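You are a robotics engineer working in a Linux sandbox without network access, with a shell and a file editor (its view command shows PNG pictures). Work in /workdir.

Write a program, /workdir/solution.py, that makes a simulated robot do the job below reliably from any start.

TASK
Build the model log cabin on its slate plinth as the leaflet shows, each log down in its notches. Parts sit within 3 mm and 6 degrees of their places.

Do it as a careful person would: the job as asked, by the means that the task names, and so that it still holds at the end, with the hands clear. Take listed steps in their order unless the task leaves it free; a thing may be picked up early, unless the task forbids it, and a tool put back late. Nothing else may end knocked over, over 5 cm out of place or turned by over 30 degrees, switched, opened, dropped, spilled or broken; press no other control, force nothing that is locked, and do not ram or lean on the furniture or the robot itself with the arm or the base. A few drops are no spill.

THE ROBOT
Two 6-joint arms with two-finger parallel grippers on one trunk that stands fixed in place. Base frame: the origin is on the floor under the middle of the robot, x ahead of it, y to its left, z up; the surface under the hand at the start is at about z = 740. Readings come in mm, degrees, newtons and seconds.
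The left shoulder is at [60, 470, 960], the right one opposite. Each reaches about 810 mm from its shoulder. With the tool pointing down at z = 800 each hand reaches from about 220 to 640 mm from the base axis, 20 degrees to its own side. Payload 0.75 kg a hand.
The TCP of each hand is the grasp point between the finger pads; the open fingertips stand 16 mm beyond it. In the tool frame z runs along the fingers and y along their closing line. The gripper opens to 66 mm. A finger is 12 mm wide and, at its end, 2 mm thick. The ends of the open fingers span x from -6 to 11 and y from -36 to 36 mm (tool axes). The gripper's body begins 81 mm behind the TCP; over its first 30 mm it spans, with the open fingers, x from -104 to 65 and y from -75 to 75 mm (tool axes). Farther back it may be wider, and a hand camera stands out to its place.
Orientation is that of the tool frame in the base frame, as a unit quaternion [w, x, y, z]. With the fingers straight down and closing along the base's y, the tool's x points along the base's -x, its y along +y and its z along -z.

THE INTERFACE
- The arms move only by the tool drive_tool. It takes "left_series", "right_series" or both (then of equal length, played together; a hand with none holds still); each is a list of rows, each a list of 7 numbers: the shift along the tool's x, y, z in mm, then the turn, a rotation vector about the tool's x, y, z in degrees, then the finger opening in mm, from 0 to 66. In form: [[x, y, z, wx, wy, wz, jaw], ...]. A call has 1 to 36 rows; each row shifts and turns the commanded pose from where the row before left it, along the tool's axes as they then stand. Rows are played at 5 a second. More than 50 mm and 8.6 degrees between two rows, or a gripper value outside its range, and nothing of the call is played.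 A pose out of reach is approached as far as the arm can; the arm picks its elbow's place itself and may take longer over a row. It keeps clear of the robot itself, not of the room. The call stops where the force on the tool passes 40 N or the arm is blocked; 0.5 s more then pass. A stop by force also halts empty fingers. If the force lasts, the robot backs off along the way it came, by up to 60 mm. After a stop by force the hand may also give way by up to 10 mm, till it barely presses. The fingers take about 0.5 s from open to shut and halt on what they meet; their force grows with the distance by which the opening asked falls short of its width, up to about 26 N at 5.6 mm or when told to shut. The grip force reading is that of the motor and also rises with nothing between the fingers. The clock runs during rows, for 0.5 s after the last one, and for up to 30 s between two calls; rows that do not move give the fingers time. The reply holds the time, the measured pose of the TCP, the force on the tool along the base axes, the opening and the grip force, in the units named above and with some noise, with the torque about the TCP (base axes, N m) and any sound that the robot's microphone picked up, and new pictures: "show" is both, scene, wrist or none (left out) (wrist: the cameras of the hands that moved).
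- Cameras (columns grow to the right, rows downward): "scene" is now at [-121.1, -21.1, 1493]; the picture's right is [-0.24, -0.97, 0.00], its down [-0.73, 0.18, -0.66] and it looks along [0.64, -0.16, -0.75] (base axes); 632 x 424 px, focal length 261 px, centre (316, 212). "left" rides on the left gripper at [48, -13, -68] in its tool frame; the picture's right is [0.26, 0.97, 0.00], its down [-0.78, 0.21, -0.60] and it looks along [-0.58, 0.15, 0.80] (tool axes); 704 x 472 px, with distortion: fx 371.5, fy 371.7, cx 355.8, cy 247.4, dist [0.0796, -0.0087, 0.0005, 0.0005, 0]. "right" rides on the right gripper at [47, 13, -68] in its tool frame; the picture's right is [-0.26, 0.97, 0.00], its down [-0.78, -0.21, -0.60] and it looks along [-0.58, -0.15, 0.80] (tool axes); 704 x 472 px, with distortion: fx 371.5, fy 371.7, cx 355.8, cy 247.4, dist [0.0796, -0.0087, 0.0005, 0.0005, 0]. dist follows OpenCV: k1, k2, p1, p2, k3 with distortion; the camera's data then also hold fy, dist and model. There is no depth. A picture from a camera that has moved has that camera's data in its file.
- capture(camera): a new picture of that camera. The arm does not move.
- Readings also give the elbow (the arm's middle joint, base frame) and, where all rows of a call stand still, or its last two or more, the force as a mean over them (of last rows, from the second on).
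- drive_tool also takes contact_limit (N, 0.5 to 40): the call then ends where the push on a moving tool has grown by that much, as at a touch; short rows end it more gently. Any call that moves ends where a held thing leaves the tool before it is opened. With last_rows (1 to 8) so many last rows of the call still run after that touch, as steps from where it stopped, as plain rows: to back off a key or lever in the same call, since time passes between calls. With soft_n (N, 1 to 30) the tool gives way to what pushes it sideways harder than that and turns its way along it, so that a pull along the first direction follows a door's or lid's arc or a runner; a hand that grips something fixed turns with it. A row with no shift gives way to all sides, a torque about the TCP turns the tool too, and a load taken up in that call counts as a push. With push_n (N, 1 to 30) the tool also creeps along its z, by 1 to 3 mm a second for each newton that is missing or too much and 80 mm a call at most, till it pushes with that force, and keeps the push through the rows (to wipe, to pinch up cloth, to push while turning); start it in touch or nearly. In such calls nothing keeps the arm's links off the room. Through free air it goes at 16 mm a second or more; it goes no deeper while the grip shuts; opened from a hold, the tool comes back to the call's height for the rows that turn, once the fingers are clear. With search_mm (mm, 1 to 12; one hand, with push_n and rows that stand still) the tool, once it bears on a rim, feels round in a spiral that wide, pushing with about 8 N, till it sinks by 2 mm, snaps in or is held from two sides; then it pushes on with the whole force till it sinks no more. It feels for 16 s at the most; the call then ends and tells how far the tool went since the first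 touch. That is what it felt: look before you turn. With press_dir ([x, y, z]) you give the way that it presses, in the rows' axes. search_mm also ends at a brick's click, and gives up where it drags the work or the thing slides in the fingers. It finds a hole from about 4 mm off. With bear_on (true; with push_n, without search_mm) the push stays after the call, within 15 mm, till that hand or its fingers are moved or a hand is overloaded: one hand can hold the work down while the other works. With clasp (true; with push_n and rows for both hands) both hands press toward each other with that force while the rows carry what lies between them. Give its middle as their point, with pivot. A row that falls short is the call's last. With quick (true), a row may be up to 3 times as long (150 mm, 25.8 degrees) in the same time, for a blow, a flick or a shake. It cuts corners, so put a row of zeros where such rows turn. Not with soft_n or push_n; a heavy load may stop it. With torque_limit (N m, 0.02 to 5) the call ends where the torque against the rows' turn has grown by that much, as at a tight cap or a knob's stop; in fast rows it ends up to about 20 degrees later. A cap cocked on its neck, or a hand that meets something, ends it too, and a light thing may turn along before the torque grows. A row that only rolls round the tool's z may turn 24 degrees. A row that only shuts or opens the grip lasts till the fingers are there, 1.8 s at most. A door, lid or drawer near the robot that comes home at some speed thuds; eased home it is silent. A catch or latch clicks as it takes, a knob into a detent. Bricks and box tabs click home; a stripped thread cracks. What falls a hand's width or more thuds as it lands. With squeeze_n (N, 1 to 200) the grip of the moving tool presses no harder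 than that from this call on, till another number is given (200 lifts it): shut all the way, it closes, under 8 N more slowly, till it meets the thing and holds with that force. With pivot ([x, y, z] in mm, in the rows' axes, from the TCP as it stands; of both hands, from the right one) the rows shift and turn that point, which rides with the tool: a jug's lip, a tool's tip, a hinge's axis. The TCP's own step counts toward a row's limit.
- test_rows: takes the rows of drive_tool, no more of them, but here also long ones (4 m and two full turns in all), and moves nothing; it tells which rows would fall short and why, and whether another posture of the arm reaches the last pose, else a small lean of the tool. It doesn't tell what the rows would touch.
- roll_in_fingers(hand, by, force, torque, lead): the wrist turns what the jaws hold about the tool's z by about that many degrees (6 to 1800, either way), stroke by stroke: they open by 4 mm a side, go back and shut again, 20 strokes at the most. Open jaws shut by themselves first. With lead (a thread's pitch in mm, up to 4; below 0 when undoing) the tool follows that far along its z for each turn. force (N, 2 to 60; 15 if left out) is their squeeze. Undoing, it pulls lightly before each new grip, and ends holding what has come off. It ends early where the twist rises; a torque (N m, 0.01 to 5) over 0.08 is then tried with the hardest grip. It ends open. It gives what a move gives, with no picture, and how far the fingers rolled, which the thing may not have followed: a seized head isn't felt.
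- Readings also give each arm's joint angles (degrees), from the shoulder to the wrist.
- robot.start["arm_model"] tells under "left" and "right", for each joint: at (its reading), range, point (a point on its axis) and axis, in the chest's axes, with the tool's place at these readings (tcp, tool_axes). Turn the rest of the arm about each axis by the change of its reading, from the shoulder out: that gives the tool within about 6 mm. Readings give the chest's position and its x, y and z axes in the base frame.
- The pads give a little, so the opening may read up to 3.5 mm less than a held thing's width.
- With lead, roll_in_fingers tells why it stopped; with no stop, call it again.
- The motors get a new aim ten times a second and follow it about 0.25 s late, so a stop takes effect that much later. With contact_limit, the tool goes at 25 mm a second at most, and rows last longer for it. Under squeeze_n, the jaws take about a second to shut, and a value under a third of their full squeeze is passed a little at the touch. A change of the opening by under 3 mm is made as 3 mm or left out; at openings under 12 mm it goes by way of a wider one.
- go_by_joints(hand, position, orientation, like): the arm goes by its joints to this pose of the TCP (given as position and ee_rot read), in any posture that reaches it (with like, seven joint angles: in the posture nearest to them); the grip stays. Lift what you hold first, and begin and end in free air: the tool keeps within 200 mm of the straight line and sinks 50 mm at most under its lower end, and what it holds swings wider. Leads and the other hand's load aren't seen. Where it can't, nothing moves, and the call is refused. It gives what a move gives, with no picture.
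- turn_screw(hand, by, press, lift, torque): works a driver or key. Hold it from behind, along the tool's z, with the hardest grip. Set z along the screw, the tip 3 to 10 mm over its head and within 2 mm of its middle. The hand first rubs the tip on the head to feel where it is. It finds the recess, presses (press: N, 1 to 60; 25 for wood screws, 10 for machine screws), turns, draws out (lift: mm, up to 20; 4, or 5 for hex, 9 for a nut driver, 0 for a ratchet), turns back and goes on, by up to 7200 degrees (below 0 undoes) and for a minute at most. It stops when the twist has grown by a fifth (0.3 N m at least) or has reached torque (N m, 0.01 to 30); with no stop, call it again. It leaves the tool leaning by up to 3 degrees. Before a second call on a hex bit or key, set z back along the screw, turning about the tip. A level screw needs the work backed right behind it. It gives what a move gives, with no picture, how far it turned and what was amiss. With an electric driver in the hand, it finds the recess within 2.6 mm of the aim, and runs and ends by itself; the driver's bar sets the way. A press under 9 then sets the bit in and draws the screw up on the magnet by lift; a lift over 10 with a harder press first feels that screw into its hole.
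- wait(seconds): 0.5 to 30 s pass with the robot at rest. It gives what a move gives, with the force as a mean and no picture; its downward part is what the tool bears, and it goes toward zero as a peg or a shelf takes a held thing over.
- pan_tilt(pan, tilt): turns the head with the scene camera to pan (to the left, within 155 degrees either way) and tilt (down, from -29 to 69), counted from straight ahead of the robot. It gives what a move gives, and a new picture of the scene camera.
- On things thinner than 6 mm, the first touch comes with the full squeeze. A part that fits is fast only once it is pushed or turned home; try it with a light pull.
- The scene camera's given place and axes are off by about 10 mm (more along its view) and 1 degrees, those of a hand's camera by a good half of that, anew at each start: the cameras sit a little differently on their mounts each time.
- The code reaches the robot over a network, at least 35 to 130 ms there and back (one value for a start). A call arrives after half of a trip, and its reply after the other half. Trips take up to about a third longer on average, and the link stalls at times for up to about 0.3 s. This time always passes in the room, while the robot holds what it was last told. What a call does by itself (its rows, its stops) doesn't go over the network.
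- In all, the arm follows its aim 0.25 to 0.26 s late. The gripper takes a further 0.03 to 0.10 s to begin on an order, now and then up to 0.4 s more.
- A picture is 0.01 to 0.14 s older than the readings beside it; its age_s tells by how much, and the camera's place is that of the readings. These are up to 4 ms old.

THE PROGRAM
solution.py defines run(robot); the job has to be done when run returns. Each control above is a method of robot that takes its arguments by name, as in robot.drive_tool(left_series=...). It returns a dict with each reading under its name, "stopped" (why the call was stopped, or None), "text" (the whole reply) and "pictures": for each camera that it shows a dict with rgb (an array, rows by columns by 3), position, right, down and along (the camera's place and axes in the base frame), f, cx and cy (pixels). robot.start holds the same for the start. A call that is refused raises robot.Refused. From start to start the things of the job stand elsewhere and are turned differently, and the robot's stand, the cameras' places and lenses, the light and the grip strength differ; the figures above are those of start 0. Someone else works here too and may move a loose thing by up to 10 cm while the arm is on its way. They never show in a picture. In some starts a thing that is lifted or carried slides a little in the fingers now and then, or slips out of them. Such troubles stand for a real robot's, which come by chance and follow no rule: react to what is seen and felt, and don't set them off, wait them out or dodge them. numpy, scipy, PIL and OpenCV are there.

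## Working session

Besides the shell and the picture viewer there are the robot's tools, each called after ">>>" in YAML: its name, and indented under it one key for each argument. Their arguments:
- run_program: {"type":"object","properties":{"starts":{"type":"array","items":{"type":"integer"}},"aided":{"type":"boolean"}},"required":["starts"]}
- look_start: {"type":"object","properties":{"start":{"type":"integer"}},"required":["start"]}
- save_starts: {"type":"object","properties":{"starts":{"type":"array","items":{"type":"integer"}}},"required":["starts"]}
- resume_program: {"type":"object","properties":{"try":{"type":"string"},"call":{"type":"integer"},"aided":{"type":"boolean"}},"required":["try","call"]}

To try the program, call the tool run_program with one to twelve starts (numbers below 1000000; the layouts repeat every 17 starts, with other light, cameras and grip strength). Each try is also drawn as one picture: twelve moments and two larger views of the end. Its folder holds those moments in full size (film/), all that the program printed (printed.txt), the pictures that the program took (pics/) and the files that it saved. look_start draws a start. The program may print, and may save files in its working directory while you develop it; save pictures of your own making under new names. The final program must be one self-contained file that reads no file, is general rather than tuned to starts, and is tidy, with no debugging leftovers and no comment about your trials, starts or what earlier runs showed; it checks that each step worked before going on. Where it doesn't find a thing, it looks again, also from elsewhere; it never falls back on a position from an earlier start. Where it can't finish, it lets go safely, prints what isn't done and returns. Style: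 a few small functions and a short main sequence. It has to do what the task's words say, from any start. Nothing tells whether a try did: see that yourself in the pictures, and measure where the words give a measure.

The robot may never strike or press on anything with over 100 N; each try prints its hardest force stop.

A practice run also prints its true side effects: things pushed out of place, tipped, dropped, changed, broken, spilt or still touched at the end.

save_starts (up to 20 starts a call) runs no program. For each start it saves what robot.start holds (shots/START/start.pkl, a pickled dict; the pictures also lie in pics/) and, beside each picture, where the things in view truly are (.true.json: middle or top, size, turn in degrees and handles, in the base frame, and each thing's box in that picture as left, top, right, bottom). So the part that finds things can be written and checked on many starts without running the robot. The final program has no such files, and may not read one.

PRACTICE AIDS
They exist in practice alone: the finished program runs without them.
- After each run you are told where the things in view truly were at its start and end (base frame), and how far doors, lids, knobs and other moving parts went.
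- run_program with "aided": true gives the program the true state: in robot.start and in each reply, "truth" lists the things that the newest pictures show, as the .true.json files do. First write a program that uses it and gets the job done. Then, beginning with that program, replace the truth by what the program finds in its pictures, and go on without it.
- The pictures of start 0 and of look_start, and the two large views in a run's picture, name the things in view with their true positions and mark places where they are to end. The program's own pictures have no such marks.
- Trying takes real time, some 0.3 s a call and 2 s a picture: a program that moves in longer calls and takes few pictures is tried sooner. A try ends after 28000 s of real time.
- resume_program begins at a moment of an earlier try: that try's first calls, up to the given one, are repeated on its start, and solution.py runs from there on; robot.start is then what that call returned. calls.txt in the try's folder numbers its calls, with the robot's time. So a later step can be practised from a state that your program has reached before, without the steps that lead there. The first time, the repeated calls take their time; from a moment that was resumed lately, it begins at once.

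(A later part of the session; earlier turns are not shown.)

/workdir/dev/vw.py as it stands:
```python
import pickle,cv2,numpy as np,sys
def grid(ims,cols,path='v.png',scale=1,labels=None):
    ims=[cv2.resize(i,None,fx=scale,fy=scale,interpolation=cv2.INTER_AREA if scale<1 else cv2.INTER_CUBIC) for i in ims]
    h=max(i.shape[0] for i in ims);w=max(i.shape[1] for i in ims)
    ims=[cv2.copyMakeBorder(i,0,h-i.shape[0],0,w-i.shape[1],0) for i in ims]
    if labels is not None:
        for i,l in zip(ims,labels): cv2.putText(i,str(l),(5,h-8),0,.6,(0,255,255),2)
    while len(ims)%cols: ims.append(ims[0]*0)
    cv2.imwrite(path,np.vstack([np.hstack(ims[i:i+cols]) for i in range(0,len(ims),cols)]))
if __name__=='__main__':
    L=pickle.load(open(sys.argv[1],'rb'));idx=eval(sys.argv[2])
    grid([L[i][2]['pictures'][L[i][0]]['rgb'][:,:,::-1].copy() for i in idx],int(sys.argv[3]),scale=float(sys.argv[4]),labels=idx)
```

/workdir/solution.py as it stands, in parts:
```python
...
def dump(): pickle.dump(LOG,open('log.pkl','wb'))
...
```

View /workdir/dev/v.png

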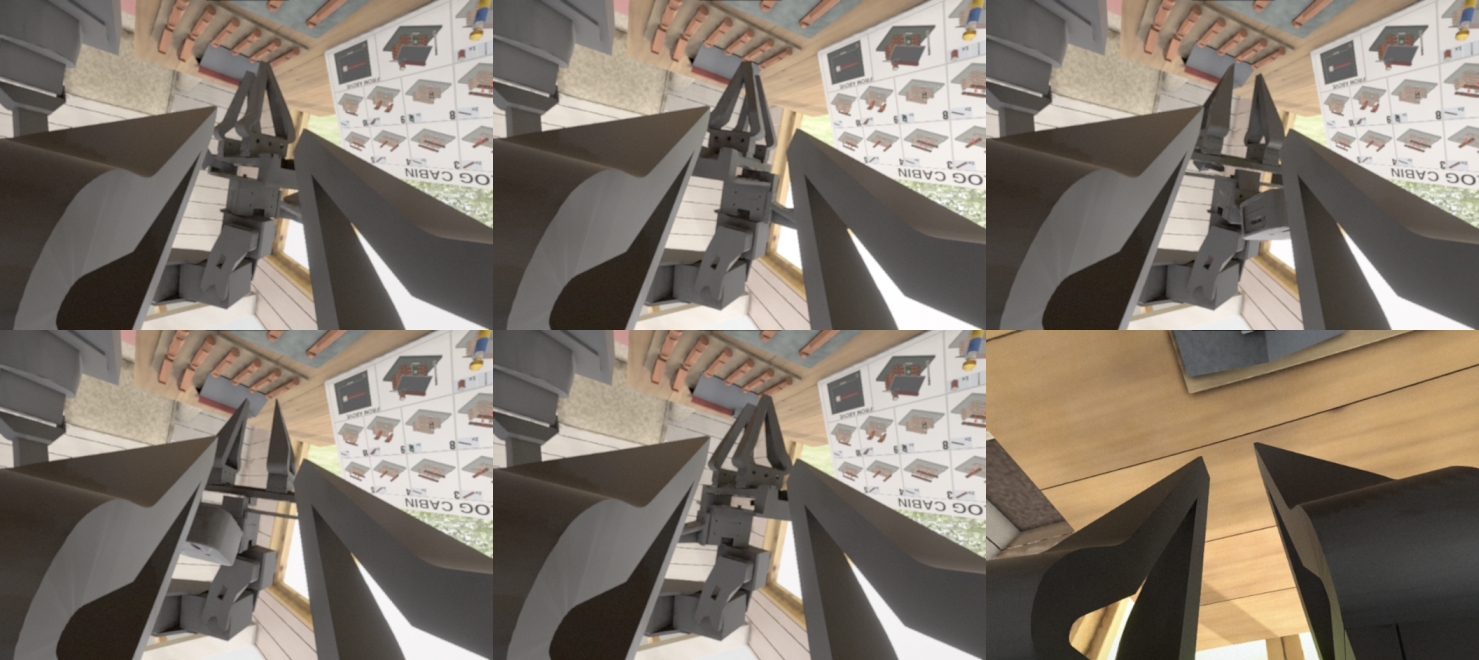

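```bash
mkdir -p /workdir/src && cd /workdir/src
cat > a_geometry.py <<'E'
"""Builds the model log cabin from the parts on the table, guided by the hand cameras. Units: mm and degrees."""
import itertools
from functools import cached_property

import cv2
import numpy as np
from numpy.linalg import inv, norm
from scipy.spatial import ConvexHull
from scipy.spatial.transform import Rotation

X, Y, Z = np.eye(3)


class Failed(Exception):
    """A step did not work."""


# ---------------------------------------------------------------- geometry

def unit(v):
    return v / np.maximum(norm(v, axis=-1, keepdims=True), 1e-9)


def rot(v):
    return Rotation.from_rotvec(np.radians(v)).as_matrix()


def pose(p=(0, 0, 0), R=np.eye(3)):
    T = np.zeros(np.broadcast_shapes(np.shape(p)[:-1], R.shape[:-2]) + (4, 4))
    T[..., :3, :3], T[..., :3, 3], T[..., 3, 3] = R, p, 1
    return T


def turn(v):
    return pose(R=rot(v))


def apply(T, p):
    return np.asarray(p) @ np.swapaxes(T[..., :3, :3], -1, -2) + (T[..., None, :3, 3] if np.ndim(p) > 1 else T[..., :3, 3])


def nudge(T, d):
    """T shifted by d[:3] and turned by d[3:6] about its own origin."""
    return pose(T[..., :3, 3] + d[..., :3], rot(d[..., 3:6]) @ T[..., :3, :3])


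def offset(A, B):
    """The nudge that takes B to A."""
    R = A[..., :3, :3] @ np.swapaxes(B[..., :3, :3], -1, -2)
    return np.concatenate([A[..., :3, 3] - B[..., :3, 3], Rotation.from_matrix(R).as_rotvec(degrees=True)], -1)
E
cat > x_arm0.py <<'E'
import pickle
LOG=[]
TOOL=rot([0,90,0])
DOWN=rot([0,180,0])
class Arm:
    def __init__(self, robot, name):
        self.robot, self.name = robot, name
        model = robot.start['arm_model'][name]
        points = np.array(model['point'])[[1, 3, 5]]
        self.shoulder = points[0] + robot.start['chest position']
        self.lengths = norm(np.diff(np.vstack([points, model['tcp']]), axis=0), axis=1)
        self.read(robot.start)
        self.aim, self.jaw = self.q, 66
        self.way=np.zeros(6); self.slack=np.array([.6,1.2,.9,.35,.4,.4]); self.stuck=np.zeros(6)
    def joints(self,q):
        a=np.radians(q); out=np.stack([np.cos(a[...,0]),np.sin(a[...,0]),0*a[...,0]],-1)
        elbow=self.shoulder+self.lengths[0]*(np.sin(a[...,1:2])*out+np.cos(a[...,1:2])*Z)
        b=a[...,1:2]+a[...,2:3]
        return elbow, elbow+self.lengths[1]*(np.sin(b)*out+np.cos(b)*Z)
    def fk(self,q):
        R=rot(q[...,:1]*Z)@rot((q[...,1:2]+q[...,2:3]-90)*Y)@Rotation.from_euler('XYX',q[...,3:],degrees=True).as_matrix()@TOOL
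        return pose(self.joints(q)[1]+self.lengths[2]*R[...,2],R)
    def ik(self,T):
        a,b,c=self.lengths
        w=T[...,:3,3]-c*T[...,:3,2]-self.shoulder
        bend=np.arccos(np.clip(((w**2).sum(-1)-a*a-b*b)/(2*a*b),-1,1))
        lean=np.arctan2(norm(w[...,:2],axis=-1),w[...,2])-np.arctan2(b*np.sin(bend),a+b*np.cos(bend))
        q=np.degrees(np.stack([np.arctan2(w[...,1],w[...,0]),lean,bend],-1))
        R=rot((90-q[...,1:2]-q[...,2:])*Y)@rot(-q[...,:1]*Z)@T[...,:3,:3]@TOOL.T
        return np.concatenate([q,Rotation.from_matrix(R).as_euler('XYX',degrees=True)],-1)
    def read(self,r):
        self.q=self.ik(pose(r[self.name+'_position'],Rotation.from_quat(np.roll(r[self.name+'_ee_rot'],-1)).as_matrix()))
        self.gap=r[self.name+'_finger_gap']
    def rows(self,path):
        T=self.fk(np.vstack([self.aim,path]))
        return [[*map(float,d),self.jaw] for d in offset(inv(T[:-1])@T[1:],np.eye(4)).round(5)]
    def play(self,path,**k):
        rows=self.rows(path);q0=self.q
        for i in range(0,len(rows),36):
            r=self.robot.drive_tool(**{self.name+'_series':rows[i:i+36]},**k)
            if r['stopped']: print('STOP',r['text']);break
        self.read(r);self.aim=self.q if r['stopped'] else path[-1]
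        LOG.append((self.name,self.aim,self.q,r))
        moved=np.abs(self.q-q0)>.06
        self.way=np.where(moved,np.sign(self.q-q0),self.way)
        return r
    def ramp(self,q,step=35,turn=7):
        T=self.fk(np.linspace(self.aim,q,21));d=offset(T[1:],T[:-1])*20
        n=int(max(norm(d[:,:3],axis=1).max()/step,norm(d[:,3:],axis=1).max()/turn,np.abs(q-self.aim).max()/10))+1
        return np.linspace(self.aim,q,n+1)[1:]
    def go(self,T,**k):
        p=self.ramp(self.ik(T));return self.play(np.vstack([p,p[-1:]]),**k)
    def step(self,goal):
        T=self.fk(self.q);J=offset(self.fk(self.q+.01*np.eye(6)),T).T*100
        want=self.ik(goal)-self.q
        want[:3]*=(want[:3]*self.way[:3]>.04)|(np.abs(want[:3])>.25)
        W=np.array([1,1,.3,.3,.3,1])
        want[3:]=np.linalg.lstsq(J[:,3:]*W[:,None],W*(offset(goal,T)-J[:,:3]@want[:3]),rcond=None)[0]
        want[3:]*=(want[3:]*self.way[3:]>.03)|(np.abs(want[3:])>[.1,.08,.25])
        back=want*self.way<0
        way=np.where(want!=0,np.sign(want),self.way)
        r=self.play(self.ramp(self.aim+want+back*way*self.slack*.8))
        self.way=way
        return offset(self.fk(self.q),goal),want
E
cat > x_exp4.py <<'E'
np.set_printoptions(suppress=True,linewidth=170,precision=2)
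def down(p,yaw=0,lean=(0,0,0)): return pose(p,rot(lean)@rot([0,0,yaw])@DOWN)
def run(robot):
    L,R=Arm(robot,'left'),Arm(robot,'right');f=open('out.txt','w')
    def P(*a): print(*a,file=f,flush=True)
    def test(a,T):
        p=a.ramp(a.ik(T),100,25);t=robot.test_rows(**{a.name+'_series':a.rows(p)});P('test',T[:3,3],a.ik(T),len(p),t['text'][:400]);return t
    L.go(down([330,280,960]));R.go(down([330,-200,960]))
    for x in(240,220,200,190,180):
        for yaw in (90,0): t=test(R,down([x,-200,768],yaw))
    P(t)
    for x in(260,240,220,200):
        for yaw in (90,0): test(R,down([x,-470,768],yaw))
    C=np.array([340,0,980.])
    def face(s,p,tilt=90,lean=0,yaw=0): return pose(p,rot([s*tilt,0,0])@rot([0,lean,0])@rot([0,0,yaw])@DOWN)@pose([0,0,-8])
    L.jaw=20;R.jaw=40
    for tilt,lean in((90,0),(45,0),(45,20)):
        L.go(face(-1,C+[15,0,0],tilt,lean))
        G=face(1,C-[15,0,0],tilt,-lean)
        R.go(G@pose([0,0,-80]),show='both');P(L.q,L.aim-L.q,R.q,R.aim-R.q,LOG[-1][3]['right_joint angles'],LOG[-1][3]['left_joint angles'])
        for d in(40,20,10,0): test(R,G@pose([0,0,-d]))
        if tilt==90 or lean:
            r=R.go(G,show='both');P(r['stopped'],offset(R.fk(R.q),G));R.go(G@pose([0,0,-80]))
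    L.go(down([330,280,960]))
    for p,yaw,lean in(([430,-200,830],0,(0,0,0)),([520,-120,830],80,(15,0,0)),([340,-330,830],90,(0,0,0)),([480,-260,850],-20,(0,-20,0))):
        R.go(down(np.add(p,[0,0,70]),yaw,lean));R.go(down(np.add(p,[0,0,30]),yaw,lean))
        for z in(20,15,12,10,8,6,4,2,0):
            e,w=R.step(down(np.add(p,[0,0,z]),yaw,lean));P(z,e,w,R.aim-R.q)
        R.go(down(np.add(p,[0,0,70]),yaw,lean))
    for i in range(8):
        T=down([430-.3*i,-200,900-.5*i],20)
        r=robot.go_by_joints(hand='right',position=T[:3,3].tolist(),orientation=np.roll(Rotation.from_matrix(T[:3,:3]).as_quat(),1).tolist());R.read(r);R.aim=R.ik(T);P(r['time'],r['right_position'],R.aim-R.q)
    P(r['text'])
    pickle.dump(LOG,open('log.pkl','wb'))
E
cat a_geometry.py x_arm0.py x_exp4.py > ../solution.py; cd ..; python -c "
import pickle,types,solution as s
st=pickle.load(open('shots/1/start.pkl','rb'));r=types.SimpleNamespace(start=st)
for h in('left','right'):
    a=s.Arm(r,h);print(a.q,st[h+'_joint angles'],a.fk(a.q),a.lengths)
print({k:v for k,v in st['pictures']['left'].items() if k!='rgb'})
"
```

```text
[-51.83  27.65  63.29   0.01  90.36 -51.49] [51.8, 16.4, 0.0, 74.6, 0.1, 90.4, 51.5] [[  -1.      0.01   -0.01  330.2 ]
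 [   0.01    1.      0.02  126.3 ]
 [   0.01    0.02   -1.   1026.1 ]
 [   0.      0.      0.      1.  ]] [305.79 300.   199.75]
[37.87 26.86 73.12 -0.07 81.23 37.66] [37.9, 15.7, 0.0, 84.2, -0.1, 81.3, 37.6] [[  -1.     -0.     -0.02  399.  ]
 [  -0.      1.     -0.01 -206.5 ]
 [   0.02   -0.01   -1.    981.1 ]
 [   0.      0.      0.      1.  ]] [305.9  299.95 199.75]
{'position': array([ 283.2,  112.5, 1094.5]), 'right': array([-0.25,  0.97,  0.02]), 'down': array([0.79, 0.19, 0.59]), 'along': array([ 0.57,  0.16, -0.81]), 'f': 371.5, 'cx': 355.8, 'cy': 247.4, 'fy': 371.7, 'dist': array([ 0.08, -0.01,  0.  ,  0.  ,  0.  ]), 'model': 'radial', 'age_s': 0.021}
```

>>> run_program:
  starts: [0]

```text
start 0: the program ran to its end; ended at 94 s after 99 calls; force stops 0; side effects: none; picture: runs/007_start0/film.png
truly, at the start (base frame, mm): cabin plinth middle [436.0, -211.0, 757.0], turned -85.0 degrees; short log middle [278.0, -443.0, 759.0], turned -92.0 degrees; long log middle [269.0, 149.0, 759.0], turned -89.0 degrees; short log middle [330.0, -445.0, 759.0], turned -92.0 degrees; long log middle [323.0, 109.0, 759.0], turned 80.0 degrees; short log middle [382.0, -447.0, 759.0], turned -92.0 degrees; long log middle [373.0, 150.0, 759.0], turned -89.0 degrees; short log middle [433.0, -450.0, 759.0], turned -92.0 degrees; long log middle [425.0, 150.0, 759.0], turned -89.0 degrees; short log middle [485.0, -452.0, 759.0], turned -92.0 degrees; long log middle [477.0, 151.0, 759.0], turned -89.0 degrees; short log middle [537.0, -454.0, 759.0], turned -92.0 degrees; long log middle [529.0, 151.0, 759.0], turned -89.0 degrees; gable middle [271.0, -597.0, 772.0], turned -92.0 degrees; gable middle [323.0, -599.0, 772.0], turned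 -92.0 degrees; long log middle [475.0, 32.0, 759.0], turned -177.0 degrees
truly, at the end (base frame, mm): cabin plinth middle [436.0, -211.0, 757.0], turned -85.0 degrees; short log middle [278.0, -443.0, 759.0], turned -92.0 degrees; long log middle [269.0, 149.0, 759.0], turned -89.0 degrees; short log middle [330.0, -445.0, 759.0], turned -92.0 degrees; long log middle [323.0, 109.0, 759.0], turned 80.0 degrees; short log middle [382.0, -447.0, 759.0], turned -92.0 degrees; long log middle [373.0, 150.0, 759.0], turned -89.0 degrees; short log middle [433.0, -450.0, 759.0], turned -92.0 degrees; long log middle [425.0, 150.0, 759.0], turned -89.0 degrees; short log middle [485.0, -452.0, 759.0], turned -92.0 degrees; long log middle [477.0, 151.0, 759.0], turned -89.0 degrees; short log middle [537.0, -454.0, 759.0], turned -92.0 degrees; long log middle [529.0, 151.0, 759.0], turned -89.0 degrees; gable middle [271.0, -597.0, 772.0], turned -92.0 degrees; gable middle [323.0, -599.0, 772.0], turned -92.0 degrees; long log middle [475.0, 32.0, 759.0], turned -177.0 degrees
```

```bash
cd /workdir && cut -c1-330 runs/007_start0/out.txt; cd dev; python -c "
import pickle,numpy as np
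from vw import grid
L=pickle.load(open('../runs/007_start0/log.pkl','rb'))
P=[l[3]['pictures'] for l in L if l[3]['pictures']]
grid([p[k]['rgb'][:,:,::-1].copy() for k in('scene','right') for p in (P[0],P[1],P[-1])],3,scale=.75)
print({k:v for k,v in P[0]['right'].items() if k!='rgb'})"
```

```text
test [ 240. -200.  768.] [ 56.31  31.91 115.18  -0.    32.91 -33.69] 8 every row is in reach
test [ 240. -200.  768.] [ 56.31  31.91 115.18   0.    32.91  56.31] 4 every row is in reach
test [ 220. -200.  768.] [ 59.34  30.72 117.55  -0.    31.73 -30.66] 8 right hand would fall short: row 8 (row 8: the arm would meet the robot's body; short by 25.0 mm and 11.0 degrees; no clear posture reaches the last pose from here; it does with the tool turned by [0.0, 15.0, 0.0] degrees about the base axes)
test [ 220. -200.  768.] [ 59.34  30.72 117.55   0.    31.73  59.34] 5 every row is in reach
test [ 200. -200.  768.] [ 62.58  29.64 119.69  -0.    30.67 -27.42] 8 right hand would fall short: row 7, 8 (row 7: the arm would meet the robot's body; short by 19.0 mm and 8.0 degrees; no clear posture reaches the last pose from here)
test [ 200. -200.  768.] [ 62.58  29.64 119.69   0.    30.67  62.58] 5 right hand would fall short: row 5 (row 5: the arm would meet the robot's body; short by 4.0 mm and 0.0 degrees; no clear posture reaches the last pose from here; it does with the tool turned by [-11.0, 11.0, 0.0] degrees about the base axes)
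test [ 190. -200.  768.] [ 64.28  29.15 120.67  -0.    30.18 -25.72] 8 right hand would fall short: row 7, 8 (row 7: the arm would meet the robot's body; short by 28.0 mm and 11.0 degrees; no clear posture reaches the last pose from here)
test [ 190. -200.  768.] [ 64.28  29.15 120.67   0.    30.18  64.28] 5 right hand would fall short: row 5 (row 5: the arm would meet the robot's body; short by 17.0 mm and 0.0 degrees; no clear posture reaches the last pose from here; it does with the tool turned by [0.0, 15.0, 0.0] degrees about the base axes)
test [ 180. -200.  768.] [ 66.03  28.69 121.58  -0.    29.73 -23.97] 7 right hand would fall short: row 6, 7 (row 6: the arm would meet the robot's body; short by 33.0 mm and 12.0 degrees; no clear posture reaches the last pose from here)
test [ 180. -200.  768.] [ 66.03  28.69 121.58   0.    29.73  66.03] 5 right hand would fall short: row 5 (row 5: the arm would meet the robot's body; short by 30.0 mm and 0.0 degrees; no clear posture reaches the last pose from here)
{'stopped': None, 'text': "right hand would fall short: row 5 (row 5: the arm would meet the robot's body; short by 30.0 mm and 0.0 degrees; no clear posture reaches the last pose from here)", 'right hand would fall short': "row 5 (row 5: the arm would meet the robot's body; short by 30.0 mm and 0.0 degrees; no clear posture rea
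test [ 260. -470.  768.] [  0.03  18.65 141.41  -0.    19.94 -89.97] 14 every row is in reach
test [ 260. -470.  768.] [  0.03  18.65 141.41   0.    19.94   0.03] 6 every row is in reach
test [ 240. -470.  768.] [  0.03  16.6  145.4   -0.    18.   -89.97] 14 right hand would fall short: row 14 (row 14: the arm would meet the robot's body; short by 5.0 mm and 1.0 degrees; no clear posture reaches the last pose from here; it does with the tool turned by [-11.0, 11.0, 0.0] degrees about the base axes)
test [ 240. -470.  768.] [  0.03  16.6  145.4    0.    18.     0.03] 6 every row is in reach
test [ 220. -470.  768.] [  0.04  14.57 149.34  -0.    16.1  -89.96] 14 right hand would fall short: row 14 (row 14: the arm would meet the robot's body; short by 25.0 mm and 6.0 degrees; no clear posture reaches the last pose from here; it does with the tool turned by [0.0, 15.0, 0.0] degrees about the base axes)
test [ 220. -470.  768.] [  0.04  14.57 149.34   0.    16.1    0.04] 7 right hand would fall short: row 7 (row 7: the arm would meet the robot's body; short by 14.0 mm and 0.0 degrees; no clear posture reaches the last pose from here; it does with the tool turned by [-11.0, 11.0, 0.0] degrees about the base axes)
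test [ 200. -470.  768.] [  0.04  12.53 153.24  -0.    14.23 -89.96] 14 right hand would fall short: row 13, 14 (row 13: the arm would meet the robot's body; short by 23.0 mm and 6.0 degrees; no clear posture reaches the last pose from here)
test [ 200. -470.  768.] [  0.04  12.53 153.24   0.    14.23   0.04] 7 right hand would fall short: row 7 (row 7: the arm would meet the robot's body; short by 36.0 mm and 0.0 degrees; no clear posture reaches the last pose from here; it does with the tool turned by [-21.0, 21.0, 0.0] degrees about the base axes)
[ -41.32   38.     99.06 -122.7    62.92   54.7 ] [-0.3   0.45 -0.49 -0.32  0.16  0.44] [ 34.71  28.96 115.12 118.97  70.76 -59.85] [-0.19  0.5   0.59  0.49  0.36 -0.33] [34.7, 17.7, 0.0, 126.4, 118.9, 70.8, -59.8] [41.4, 26.8, 0.0, 110.3, 123.0, 62.9, -54.9]
test [325. -48. 980.] [ 39.99  32.37 110.22 123.67  67.02 -59.63] 1 every row is in reach
test [325. -28. 980.] [ 42.43  33.98 107.15 125.44  64.95 -59.26] 1 every row is in reach
test [325. -18. 980.] [ 43.59  34.82 105.54 126.25  63.91 -59.04] 2 every row is in reach
test [325.  -8. 980.] [ 44.7   35.69 103.88 126.99  62.86 -58.81] 2 every row is in reach
None [-0.6   0.4   0.8  -0.4  -0.65  0.  ]
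[-47.25  31.01  79.64 -44.06  43.78 -21.99] [-0.33 -0.83 -0.86  0.36 -0.12 -0.49] [44.97 16.53 87.99 40.67 49.62 25.34] [ 0.19 -0.51 -0.42  0.53 -0.43 -0.22] [45.0, 5.3, 0.0, 99.3, 40.7, 49.5, 25.3] [47.3, 19.7, 0.0, 90.9, 43.8, 43.6, 22.1]
test [ 325.    -33.94 1013.94] [48.05 21.16 86.31 42.45 44.45 24.41] 1 every row is in reach
test [325.  -19.8 999.8] [49.38 23.89 85.3  43.13 42.33 24.06] 1 every row is in reach
test [325.   -12.73 992.73] [50.02 25.29 84.7  43.47 41.33 23.89] 1 every row is in reach
test [325.    -5.66 985.66] [50.64 26.71 84.04 43.8  40.38 23.73] 2 every row is in reach
[-42.5   40.94  63.06 -50.04  69.52 -18.56] [ 0.31  0.56 -0.86 -0.24  0.32  0.31] [ 59.27   7.82 100.28   4.75  24.11  64.08] [-0.14 -0.42  0.19  1.94 -0.14 -1.48] [59.2, -3.4, 0.0, 111.5, 4.9, 24.1, 63.9] [42.5, 29.8, 0.0, 74.2, 50.2, 69.8, 18.4]
test [ 308.58  -31.89 1011.89] [59.44 14.44 97.39  7.27 20.01 62.07] 1 every row is in reach
test [315.42 -18.6  998.6 ] [59.58 18.   95.48  7.58 18.36 61.8 ] 2 every row is in reach
test [318.84 -11.96 991.96] [59.64 19.79 94.43  7.74 17.61 61.66] 2 every row is in reach
test [322.26  -5.32 985.32] [59.7  21.58 93.32  7.89 16.93 61.53] 2 every row is in reach
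None [-0.16 -3.18 -1.62 -0.69 -0.39 -0.35]
20 [ 0.    0.2   1.7   0.11 -0.11  0.46] [-0.    1.11  1.11  0.   -1.48 -0.35] [-0.01  0.43  0.47 -0.03 -0.02 -0.21]
15 [-1.3  -0.9  -0.3  -0.11  0.23  0.34] [-0.    0.7   0.25 -0.05 -0.77  0.48] [ 0.01  0.52  0.26 -0.1  -0.12  0.51]
12 [-0.7  -0.1  -0.5   0.    0.11 -0.  ] [ 0.    0.37 -0.   -0.   -0.67  0.35] [-0.01  0.52  0.2  -0.13 -0.21  0.51]
10 [-1.2  -0.2  -0.7  -0.11  0.34 -0.11] [-0.    0.19 -0.   -0.11 -0.29  0.05] [-0.02  0.44  0.21 -0.29 -0.48  0.46]
8 [ 0.9   0.8   0.2   0.11 -0.23 -0.23] [-0.    0.11  0.1  -0.18 -0.55 -0.  ] [-0.03  0.4   0.31 -0.29 -0.3   0.25]
6 [ 1.7   0.1   0.6  -0.11 -0.34 -0.23] [-0.    0.16  0.2  -0.04 -0.11 -0.  ] [-0.01  0.35  0.55 -0.04 -0.27  0.11]
4 [-0.3  -0.3   0.4  -0.11  0.   -0.34] [-0.    0.14  0.33  0.31 -0.26 -0.39] [-0.03  0.42  0.51  0.32 -0.37 -0.6 ]
2 [-0.1   0.6  -0.4   0.23 -0.11 -0.11] [-0.    0.27  0.06  0.   -0.39 -0.35] [-0.02  0.46  0.34  0.07 -0.01 -0.58]
0 [-0.4  -1.1  -0.5  -0.34  0.11  0.23] [-0.    0.24 -0.   -0.18 -0.08 -0.  ] [-0.01  0.4   0.42 -0.01 -0.38 -0.44]
20 [-0.5  -0.7   0.1   0.07 -0.27  0.06] [-0.52  0.52  2.25  0.38 -2.23 -1.08] [-0.52  0.27  0.75  0.27 -0.29 -0.52]
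15 [-0.8  -0.5  -0.3   0.02  0.14  0.12] [ 0.    0.74 -0.41  0.11 -0.07  0.  ] [-0.48  0.37 -0.22  0.16 -0.28 -0.35]
12 [-0.4  -0.3   0.5  -0.13  0.3   0.23] [ 0.    0.31 -0.06  0.03 -0.37  0.  ] [-0.49  0.23  0.18  0.24 -0.89 -0.31]
10 [ 1.    0.5  -0.6   0.15 -0.17 -0.09] [ 0.   -0.    0.52  0.1  -0.87 -0.  ] [-0.5   0.11  0.98  0.29 -0.6  -0.36]
8 [-0.4  -1.   -2.9   0.01  0.01 -0.15] [ 0.    0.    0.2   0.03  0.   -0.09] [-0.46  0.1   0.36  0.28 -0.01 -0.32]
6 [0.2  0.   3.4  0.04 0.31 0.05] [ 0.    0.17 -0.5   0.16  0.37 -0.12] [-0.43  0.1   0.31  0.34 -0.58 -0.47]
4 [ 0.    0.   -0.4   0.28  0.23 -0.12] [ 0.    0.15  0.78  0.16 -1.13 -0.27] [-0.4   0.04  1.01  0.21 -0.85 -0.52]
2 [-0.6  -0.5  -0.1   0.12  0.41 -0.17] [ 0.    0.09  0.1   0.   -0.2  -0.18] [-0.4   0.01  1.02  0.26 -1.07 -0.78]
0 [ 0.7   0.1   1.    0.49 -0.03 -0.16] [ 0.    0.13  0.12  0.08 -0.47 -0.32] [-0.36  0.17  0.84  0.15 -0.73 -0.78]
20 [-0.5   0.1  -0.3  -0.08 -0.08  0.49] [-0.19  1.68  1.35 -0.45 -2.21 -0.09] [-0.32  0.36  0.57 -0.58 -0.06  0.17]
15 [-0.9  -0.2   0.4  -0.08  0.08 -0.16] [-0.13  0.74  0.17  0.14 -0.86  0.26] [-0.38  0.5   0.48 -0.25 -0.21  0.24]
12 [-0.3  -0.2  -1.1   0.08 -0.24  0.  ] [-0.06  0.56  0.08  0.05 -0.75 -0.26] [-0.4   0.52  0.15 -0.2   0.35 -0.13]
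10 [-0.   -0.2  -0.7  -0.08 -0.08  0.  ] [-0.    0.32 -0.    0.   -0.29 -0.  ] [-0.42  0.45  0.28 -0.1   0.1  -0.23]
8 [ 0.2  -0.1   0.6  -0.08 -0.08  0.  ] [-0.    0.22  0.    0.07 -0.16 -0.05] [-0.42  0.54  0.29 -0.03  0.06 -0.28]
6 [-0.3  -0.4  -0.2   0.08 -0.24 -0.  ] [-0.    0.38  0.14  0.07 -0.48 -0.05] [-0.37  0.7  -0.01 -0.06  0.46 -0.2 ]
4 [ 0.4  -0.1  -0.7   0.08 -0.24  0.  ] [ 0.    0.46 -0.    0.09 -0.41 -0.06] [-0.36  0.68  0.03  0.03  0.49 -0.26]
2 [-0.3  -0.4  -0.4  -0.    0.16  0.  ] [ 0.    0.28 -0.    0.11 -0.09 -0.08] [-0.3   0.61  0.08 -0.01  0.3  -0.16]
0 [-1.   -0.1  -0.9   0.08  0.41  0.16] [ 0.    0.23  0.09  0.09 -0.47 -0.07] [-0.29  0.45  0.08 -0.18  0.14  0.13]
20 [-1.6   0.3   0.6   0.    0.01 -0.11] [ 0.31  1.55  1.11 -1.02 -2.21  0.97] [ 0.15  0.79  0.22 -0.43 -0.69 -0.03]
15 [-0.3   0.3  -1.6  -0.21 -0.2   0.2 ] [-0.    0.76  0.05 -0.73 -0.74  0.5 ] [ 0.15  0.66 -0.   -0.46 -0.23  0.09]
12 [ 0.1   0.6   1.3  -0.14 -0.34  0.32] [-0.    0.19 -0.   -0.23 -0.1   0.38] [ 0.16  0.84 -0.04 -0.66 -0.11  0.55]
10 [-0.4  -1.2  -1.9  -0.66  0.13 -0.23] [-0.    0.39  0.   -0.23 -0.05  0.51] [ 0.16  0.55  0.01 -0.37 -0.36  0.2 ]
8 [ 1.9   0.6   0.9  -0.16 -0.56 -0.41] [-0.   -0.    0.18  0.14 -0.66 -0.  ] [ 0.12  0.51  0.25  0.33 -0.27 -0.39]
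6 [-0.3   1.4   1.    0.05 -0.02  0.24] [-0.    0.1   0.35  0.17 -0.15 -0.49] [ 0.17  0.59  0.35 -0.51 -0.25  0.12]
4 [ 0.5  -0.4   1.2  -0.45 -0.4   0.02] [-0.    0.3   0.2  -0.76 -0.32  0.81] [ 0.13  0.69  0.34 -0.32 -0.28  0.14]
2 [-0.8  -0.5  -0.4  -0.44 -0.02 -0.3 ] [-0.    0.32  0.09  0.17 -0.31  0.  ] [ 0.09  0.66  0.3   0.04 -0.49 -0.21]
0 [ 0.2  -0.8  -0.1  -0.54 -0.38 -0.11] [-0.    0.18  0.06 -0.18 -0.49 -0.  ] [ 0.11  0.64  0.19  0.15 -0.38 -0.51]
88.2 [427.1, -204.8, 892.4] [ 0.16 -0.42 -0.88  0.28  0.02 -0.5 ]
89.0 [427.2, -204.8, 891.2] [ 0.21 -0.6  -0.73  0.23 -0.05 -0.54]
89.8 [427.2, -204.7, 891.3] [ 0.22 -0.61 -0.59  0.23 -0.18 -0.52]
90.6 [427.5, -204.4, 891.2] [ 0.24 -0.7  -0.36  0.23 -0.32 -0.4 ]
91.4 [427.5, -204.4, 891.2] [ 0.26 -0.71 -0.25  0.23 -0.43 -0.38]
92.2 [428.1, -203.8, 891.4] [ 0.24 -0.63 -0.23  0.28 -0.16 -0.52]
93.1 [428.1, -203.8, 891.4] [ 0.26 -0.63 -0.12  0.28 -0.27 -0.5 ]
93.9 [428.5, -203.5, 891.2] [ 0.26 -0.68  0.02  0.33 -0.26 -0.52]
time: 93.9
left_position: [329.1, 275.9, 960.5]
left_ee_rot: [-0.003, 0.004, 1.0, -0.002]
left_wrist_force: [4.0, -3.8, -0.2]
left_ft_torque: [-0.05, -0.05, -0.02]
left_finger_gap: 20.7
left_grip_force: 0.0
left_joint angles: [35.6, -1.9, 0.0, 111.6, 0.4, 70.3, 35.0]
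left_elbow: [101.0, 441.0, 1261.9]
right_position: [428.5, -203.5, 891.2]
right_ee_rot: [-0.006, -0.168, 0.986, -0.006]
right_wrist_force: [1.9, 0.0, 2.1]
right_ft_torque: [-0.07, 0.04, -0.03]
right_finger_gap: 40.2
right_grip_force: 0.0
right_joint angles: [36.0, 25.1, 0.0, 87.6, -0.2, 68.3, 16.6]
right_elbow: [207.0, -364.0, 1207.2]
chest position: [-0.1, -0.1, 960.0]
chest axes: [[1.0, 0.0, 0.0], [0.0, 1.0, 0.0], [0.0, 0.0, 1.0]]
head pan, tilt: [-13.8, 48.4]
{'position': array([ 276.6, -154.8,  997.7]), 'right': array([ 2.447e-01, -6.000e-04,  9.696e-01]), 'down': array([ 0.7819, -0.5913, -0.1976]), 'along': array([ 0.5735,  0.8064, -0.1442]), 'f': 371.5, 'cx': 355.8, 'cy': 247.4, 'fy': 371.7, 'dist': array([ 0.0796, -0.0087,  0.0005,  0.0005,  0.    ]), 'model': 'radial', 'age_s': 0.118}
```

View /workdir/dev/v.png

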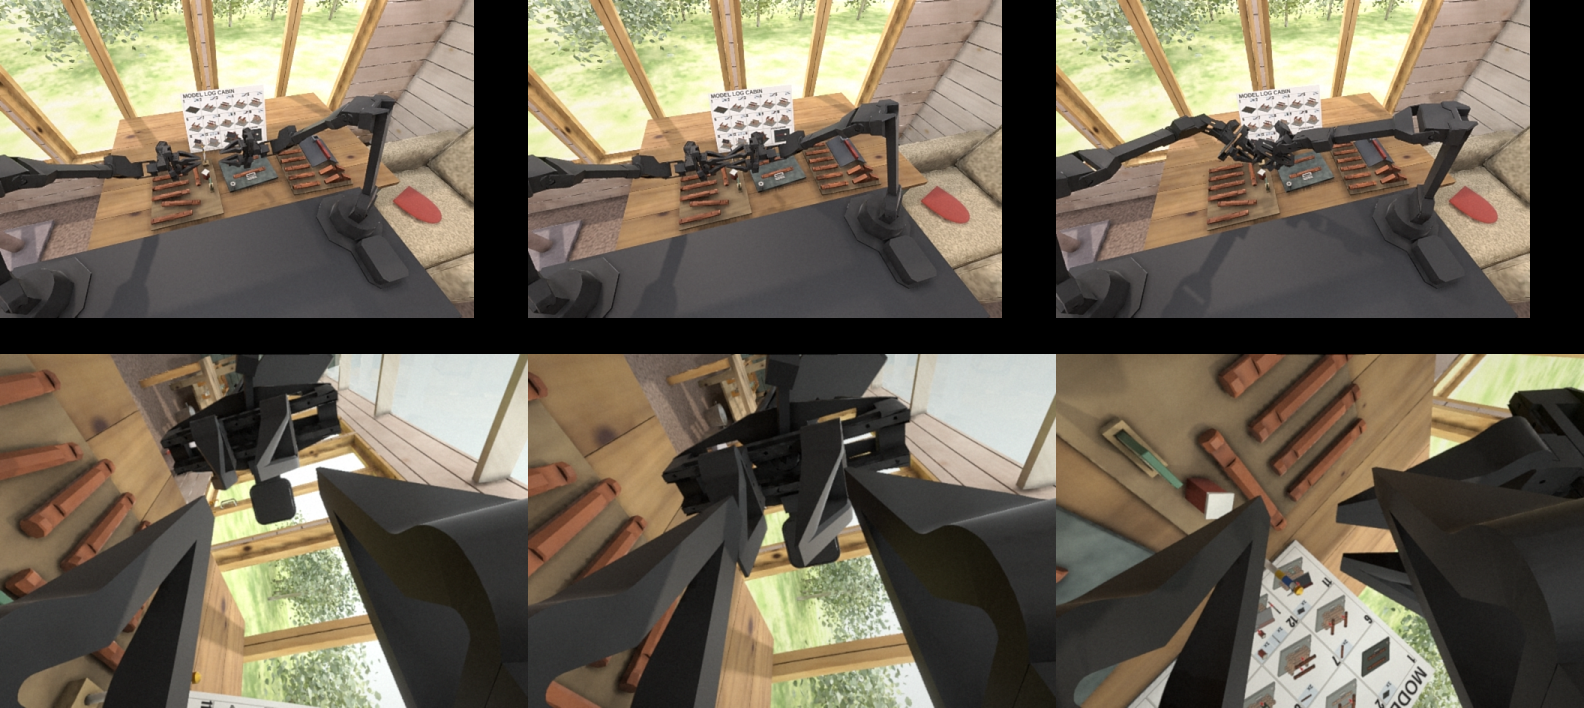

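```bash
cd /workdir && cat > dev/t12.py <<'E'
import sys;sys.path.insert(0,'/workdir')
from solution import *
import types
st=pickle.load(open('/workdir/shots/0/start.pkl','rb'));a=Arm(types.SimpleNamespace(start=st),'right')
L=[l for l in pickle.load(open('/workdir/runs/007_start0/log.pkl','rb')) if l[0]=='right']
E=[];Tq=[]
for _,aim,q,r in L:
    J=offset(a.fk(q+.01*np.eye(6)),a.fk(q))*100
    Tq.append(J@np.r_[np.array(r['right_wrist_force'])/1000*57.3,r['right_ft_torque']]);E.append(aim-q)
E=np.array(E);Tq=np.array(Tq);fit=[]
for j in range(6):
    c=np.polyfit(Tq[:,j],E[:,j],1);fit.append(np.polyval(c,Tq[:,j]));print(j,c,'kp',-57.3/c[0],'res',(E[:,j]-fit[-1]).std(),E[:,j].std())
fit=np.array(fit).T
for i in range(len(L)-48,len(L)-12):
    _,aim,q,r=L[i];print(offset(a.fk(aim),a.fk(L[i-1][1]))[:3],'aimerr',offset(a.fk(q+fit[i]),a.fk(aim)),'tq',Tq[i],'dq',q-L[i-1][2],round(r['time']-L[i-1][3]['time'],1))
E
python dev/t12.py
```

```text
0 [-0.31 -0.14] kp 182.55598477489795 res 0.25276448888201664 0.2737554722685014
1 [-0.4   0.04] kp 142.8050384293674 res 0.4256123079458771 0.5625640698222985
2 [-0.14  0.29] kp 416.76839583724717 res 0.37153571450919004 0.4045594590242322
3 [-0.21  0.05] kp 269.79224349334714 res 0.5899375237003815 0.5909258746735444
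4 [-0.16 -0.2 ] kp 353.5372126322817 res 0.3803154803566105 0.3960554112485188
5 [-2.89 -0.18] kp 19.860829612675627 res 0.5014925137886012 0.5241137600974629
[ 135.1  -141.53 -138.47] aimerr [ 1.82 -0.07  2.82  0.45 -0.54 -0.1 ] tq [-0.03  0.46  2.08  0.12  1.27  0.07] dq [-23.49  26.98 -24.07  -5.23  44.95 -27.33] 5.1
[  0.   0. -40.] aimerr [ 1.26 -0.5  -1.81 -0.04 -0.01 -0.09] tq [ 0.01 -1.13 -0.73  0.11  0.02  0.08] dq [ 0.05  3.21  2.52 -0.1  -6.23  0.09] 1.2
[ -2.85  -2.08 -13.92] aimerr [ 1.3   0.36  0.8   0.24 -0.21  0.07] tq [-0.13 -0.85 -0.66  0.01 -0.09  0.08] dq [-0.01  0.88  1.14  0.1  -1.51 -0.86] 0.8
[-0.11 -0.28 -6.67] aimerr [ 1.47  0.76  2.5   0.43 -0.34  0.27] tq [-0.18 -0.5   0.73 -0.09  0.68 -0.08] dq [-0.02  0.61  0.47  0.02 -0.66  0.08] 0.8
[ 1.24  0.91 -2.99] aimerr [ 0.31 -1.08  0.43  0.15  0.07  0.1 ] tq [ 0.24 -0.89 -0.26 -0.04  0.22 -0.1 ] dq [ 0.03  0.37  0.05  0.03 -0.58  0.35] 0.9
[ 0.68  0.09 -1.55] aimerr [ 1.31  0.36  4.09  0.48 -0.19  0.21] tq [ 0.19  0.12  1.48  0.09  0.94 -0.03] dq [ 0.01  0.28 -0.01  0.05 -0.02  0.1 ] 0.8
[ 1.18  0.2  -1.3 ] aimerr [0.03 1.02 1.88 0.38 0.01 0.11] tq [-0.23 -0.38  0.19 -0.12  0.36 -0.03] dq [ 0.01  0.14 -0.   -0.18 -0.73  0.22] 0.8
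[-0.93 -0.81 -2.19] aimerr [ 0.99 -0.87 -1.45 -0.04  0.16 -0.05] tq [ 0.2  -1.44 -0.65  0.05  0.15 -0.04] dq [-0.02  0.22 -0.03 -0.29 -0.14  0.13] 0.8
[-2.22  0.54 -2.57] aimerr [ 0.78 -2.03 -0.29 -0.33  0.05 -0.38] tq [ 0.17 -1.1  -1.2   0.06 -0.35  0.02] dq [ 0.02  0.07  0.36  0.24 -0.16  0.01] 0.8
[ 0.31  0.22 -2.4 ] aimerr [ 2.04  0.04  2.13  0.28 -0.43 -0.36] tq [ 0.05 -0.45  0.01  0.03  0.21  0.06] dq [-0.02  0.22  0.23  0.25 -0.75 -0.37] 0.9
[ 0.57 -1.28 -1.94] aimerr [ 1.45 -0.2   2.29  0.16 -0.17 -0.25] tq [ 0.04 -0.4   0.28  0.09  0.32  0.06] dq [-0.01  0.3  -0.07 -0.39  0.29 -0.15] 0.8
[ 2.13  2.49 75.53] aimerr [ 0.42 -1.12 -7.32 -0.79  1.04  0.36] tq [-0.17  0.95  0.58 -0.07 -0.05  0.06] dq [-0.06 -4.44 -5.51  0.15 11.28 -0.04] 1.4
[90. 80. -0.] aimerr [ 0.79  1.02  7.85  0.43 -0.76 -0.28] tq [0.98 1.45 2.8  0.05 1.96 0.05] dq [ -2.59  17.65 -31.86  13.     4.89 -85.07] 3.2
[  0.   0. -40.] aimerr [-2.08  3.13 -3.9  -0.52  0.57  0.26] tq [-0.13 -1.84 -1.29  0.12 -0.29  0.06] dq [-0.01  2.41  2.38  0.35 -5.22 -1.37] 1.2
[ -0.4   -5.9  -16.46] aimerr [-1.75  2.4  -2.77 -0.33  0.13  0.31] tq [ 0.03 -1.62 -1.16  0.13 -0.27  0.06] dq [-0.52  0.12  3.    0.37 -2.92 -1.32] 0.8
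[ 3.41  2.54 -1.13] aimerr [-0.22  1.8   4.18  0.22 -0.43 -0.15] tq [ 0.48  0.45  2.37 -0.12  1.9  -0.05] dq [-0.03  0.64 -0.16  0.22 -0.08 -0.17] 0.8
[ 0.79  0.48 -2.63] aimerr [-0.43  1.75  5.64  0.07 -0.26  0.03] tq [ 0.45  0.7   2.44 -0.17  1.96 -0.06] dq [ 0.    0.45 -0.45 -0.06  0.24 -0.04] 0.9
[-2.61 -1.65 -6.38] aimerr [-2.02  3.4  -0.84 -0.28  0.08  0.6 ] tq [-0.29 -1.06 -0.86 -0.02 -0.26  0.05] dq [ 0.01  0.12  0.44  0.06 -1.16  0.05] 0.8
[-0.91 -0.45 -1.09] aimerr [-3.07  1.82 -5.29 -0.44  0.3   0.37] tq [-0.24 -1.29 -1.32  0.01 -0.58  0.02] dq [-0.04  0.01  0.82  0.05 -0.59 -0.13] 0.8
[2.42 2.4  4.85] aimerr [ 0.07  0.65  1.54 -0.17 -0.2   0.11] tq [0.51 0.01 1.42 0.04 1.29 0.05] dq [-0.02  0.16 -1.16  0.1   1.27  0.04] 0.9
[-2.28 -1.52 -9.01] aimerr [-1.8   0.7  -3.47 -0.51  0.58  0.23] tq [ 0.22 -1.53 -1.12  0.2  -0.26  0.05] dq [-0.03  0.22  0.79  0.28 -1.18 -0.22] 0.8
[ 0.02 -0.08 -1.35] aimerr [ 1.48  0.37  3.38 -0.12  0.   -0.26] tq [ 0.85 -0.11  0.77  0.17  0.77  0.02] dq [ 0.    0.12  0.09 -0.05  0.02  0.07] 0.8
[ 0.6   0.46 -1.65] aimerr [ 0.56  0.21  0.9  -0.16  0.11 -0.14] tq [ 0.62 -0.73 -0.13  0.33  0.29  0.09] dq [-0.05 -0.03  0.3   0.19 -0.81 -0.32] 0.9
[-1.04  3.73 74.86] aimerr [ 1.24 -1.86 -8.37 -0.21  1.09 -0.24] tq [ 0.19  1.86  1.01 -0.04  0.01 -0.06] dq [-0.   -2.03 -7.03 -1.02 10.84  2.69] 1.4
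[-180. -210.    0.] aimerr [-2.08  0.46 -4.54 -0.06  0.87  0.04] tq [ 0.19 -0.21 -2.11  0.2  -1.18  0.08] dq [ -5.99 -45.39  68.82 -13.01 -17.23 -13.45] 2.8
[ -0.  -0. -40.] aimerr [ 0.69  2.41  1.25  0.44 -0.    0.03] tq [-0.11 -0.68 -0.8   0.03 -0.09  0.05] dq [-0.04  3.93  2.94  0.08 -7.7  -0.13] 1.2
[ -3.06  -4.79 -14.41] aimerr [ 0.95  2.87  1.39  0.59 -0.21  0.18] tq [ 0.21 -0.5  -0.53  0.16 -0.03  0.04] dq [-0.07  1.65  1.48 -0.62 -2.44 -0.32] 1.1
[ 0.08  0.51 -4.68] aimerr [ 0.73  2.91  2.52  0.45 -0.36  0.25] tq [-0.07 -0.25 -0.15 -0.13  0.09 -0.07] dq [-0.06  0.61  0.26  0.1  -0.72  0.52] 0.8
[ 0.84  0.17 -3.39] aimerr [ 0.38  1.58  0.58  0.4  -0.48  0.12] tq [ 0.4  -0.58 -0.42  0.21  0.03  0.03] dq [-0.05  0.54  0.42 -0.   -1.32 -0.21] 0.8
[ 0.29  0.15 -1.72] aimerr [ 0.23  1.66  0.6   0.26 -0.32  0.21] tq [ 0.26 -0.63 -0.42  0.14  0.06  0.05] dq [ 0.02  0.38 -0.13 -0.1  -0.03  0.09] 0.8
[-0.01  0.2  -1.21] aimerr [ 0.54  1.4   1.17  0.23 -0.41  0.23] tq [ 0.35 -0.6  -0.42  0.23  0.05  0.06] dq [-0.    0.14 -0.01 -0.   -0.12  0.  ] 0.8
[-0.24  0.08 -2.59] aimerr [-0.49  0.81  0.26  0.29 -0.47  0.18] tq [ 0.28 -0.82 -0.88  0.15 -0.12  0.04] dq [-0.05  0.21  0.44  0.1  -0.87 -0.13] 0.8
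[ 0.26  0.38 -2.52] aimerr [ 0.23  0.96  0.71  0.3  -0.62  0.19] tq [ 0.24 -0.68 -0.66  0.13 -0.07  0.04] dq [-0.01  0.48 -0.04 -0.   -0.45 -0.01] 0.9
[-0.42  0.09 -1.5 ] aimerr [-0.33  0.75  0.11  0.21 -0.35  0.26] tq [ 0.08 -0.88 -0.63  0.1  -0.07  0.05] dq [-0.06  0.35 -0.05  0.16  0.1  -0.17] 0.8
[ 0.28  0.38 -1.61] aimerr [-1.12  1.4  -0.09  0.26 -0.14  0.42] tq [-0.2  -0.61 -0.43 -0.09  0.06  0.03] dq [-0.01  0.4   0.09  0.26 -0.31 -0.36] 1.0
[ 1.98  2.83 73.62] aimerr [-3.1  -1.08 -2.7   0.21  0.43 -0.18] tq [-0.1   1.3   1.12 -0.08 -0.03 -0.02] dq [ 0.03 -8.85 -4.41  0.02 13.76  0.41] 1.4
```

```bash
cd /workdir/src && cat > x_exp5.py <<'E'
np.set_printoptions(suppress=True,linewidth=200,precision=2)
def down(p,yaw=0,lean=(0,0,0)): return pose(p,rot(lean)@rot([0,0,yaw])@DOWN)
def run(robot):
    L,R=Arm(robot,'left'),Arm(robot,'right');f=open('out.txt','w')
    def P(*a): print(*a,file=f,flush=True)
    L.go(down([330,280,960]))
    for p in([430,-200,880],[510,-130,880]):
      for kicks in([],[.4],[.8],[.4,-.4,.4],[1,-1,1],[3]):
        R.go(down(np.add(p,[0,0,40]),30));R.go(down(p,30))
        d=R.ik(down(np.add(p,[0,0,-.7]),30))-R.aim;Q=[]
        for i in range(16):
            q=R.aim+d
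            R.play(np.array([q+[0,0,0,0,0,k] for k in kicks+[0]]));Q.append(R.q)
        Q=np.array(Q);T=R.fk(Q)[:,:3,3];t=np.arange(16);c=np.polyfit(t,T,1);res=T-t[:,None]*c[0]-c[1]
        P(p,kicks,'rms',res.std(0),'d',d)
        for j in(1,2,4): P('   ',np.diff(Q[:,j]))
    pickle.dump(LOG,open('log.pkl','wb'))
E
cat a_geometry.py x_arm0.py x_exp5.py > ../solution.py
```

```text
(no output)
```

>>> run_program:
  starts: [0]
  aided: true

```text
start 0: the program ran to its end; ended at 250 s after 217 calls; force stops 0; side effects: none; picture: runs/008_start0/film.png
truly, at the start (base frame, mm): cabin plinth middle [436.0, -211.0, 757.0], turned -85.0 degrees; short log middle [278.0, -443.0, 759.0], turned -92.0 degrees; long log middle [269.0, 149.0, 759.0], turned -89.0 degrees; short log middle [330.0, -445.0, 759.0], turned -92.0 degrees; long log middle [323.0, 109.0, 759.0], turned 80.0 degrees; short log middle [382.0, -447.0, 759.0], turned -92.0 degrees; long log middle [373.0, 150.0, 759.0], turned -89.0 degrees; short log middle [433.0, -450.0, 759.0], turned -92.0 degrees; long log middle [425.0, 150.0, 759.0], turned -89.0 degrees; short log middle [485.0, -452.0, 759.0], turned -92.0 degrees; long log middle [477.0, 151.0, 759.0], turned -89.0 degrees; short log middle [537.0, -454.0, 759.0], turned -92.0 degrees; long log middle [529.0, 151.0, 759.0], turned -89.0 degrees; gable middle [271.0, -597.0, 772.0], turned -92.0 degrees; gable middle [323.0, -599.0, 772.0], turned -92.0 degrees; long log middle [475.0, 32.0, 759.0], turned -177.0 degrees
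truly, at the end (base frame, mm): cabin plinth middle [436.0, -211.0, 757.0], turned -85.0 degrees; short log middle [278.0, -443.0, 759.0], turned -92.0 degrees; long log middle [269.0, 149.0, 759.0], turned -89.0 degrees; short log middle [330.0, -445.0, 759.0], turned -92.0 degrees; long log middle [323.0, 109.0, 759.0], turned 80.0 degrees; short log middle [382.0, -447.0, 759.0], turned -92.0 degrees; long log middle [373.0, 150.0, 759.0], turned -89.0 degrees; short log middle [433.0, -450.0, 759.0], turned -92.0 degrees; long log middle [425.0, 150.0, 759.0], turned -89.0 degrees; short log middle [485.0, -452.0, 759.0], turned -92.0 degrees; long log middle [477.0, 151.0, 759.0], turned -89.0 degrees; short log middle [537.0, -454.0, 759.0], turned -92.0 degrees; long log middle [529.0, 151.0, 759.0], turned -89.0 degrees; gable middle [271.0, -597.0, 772.0], turned -92.0 degrees; gable middle [323.0, -599.0, 772.0], turned -92.0 degrees; long log middle [475.0, 32.0, 759.0], turned -177.0 degrees
```

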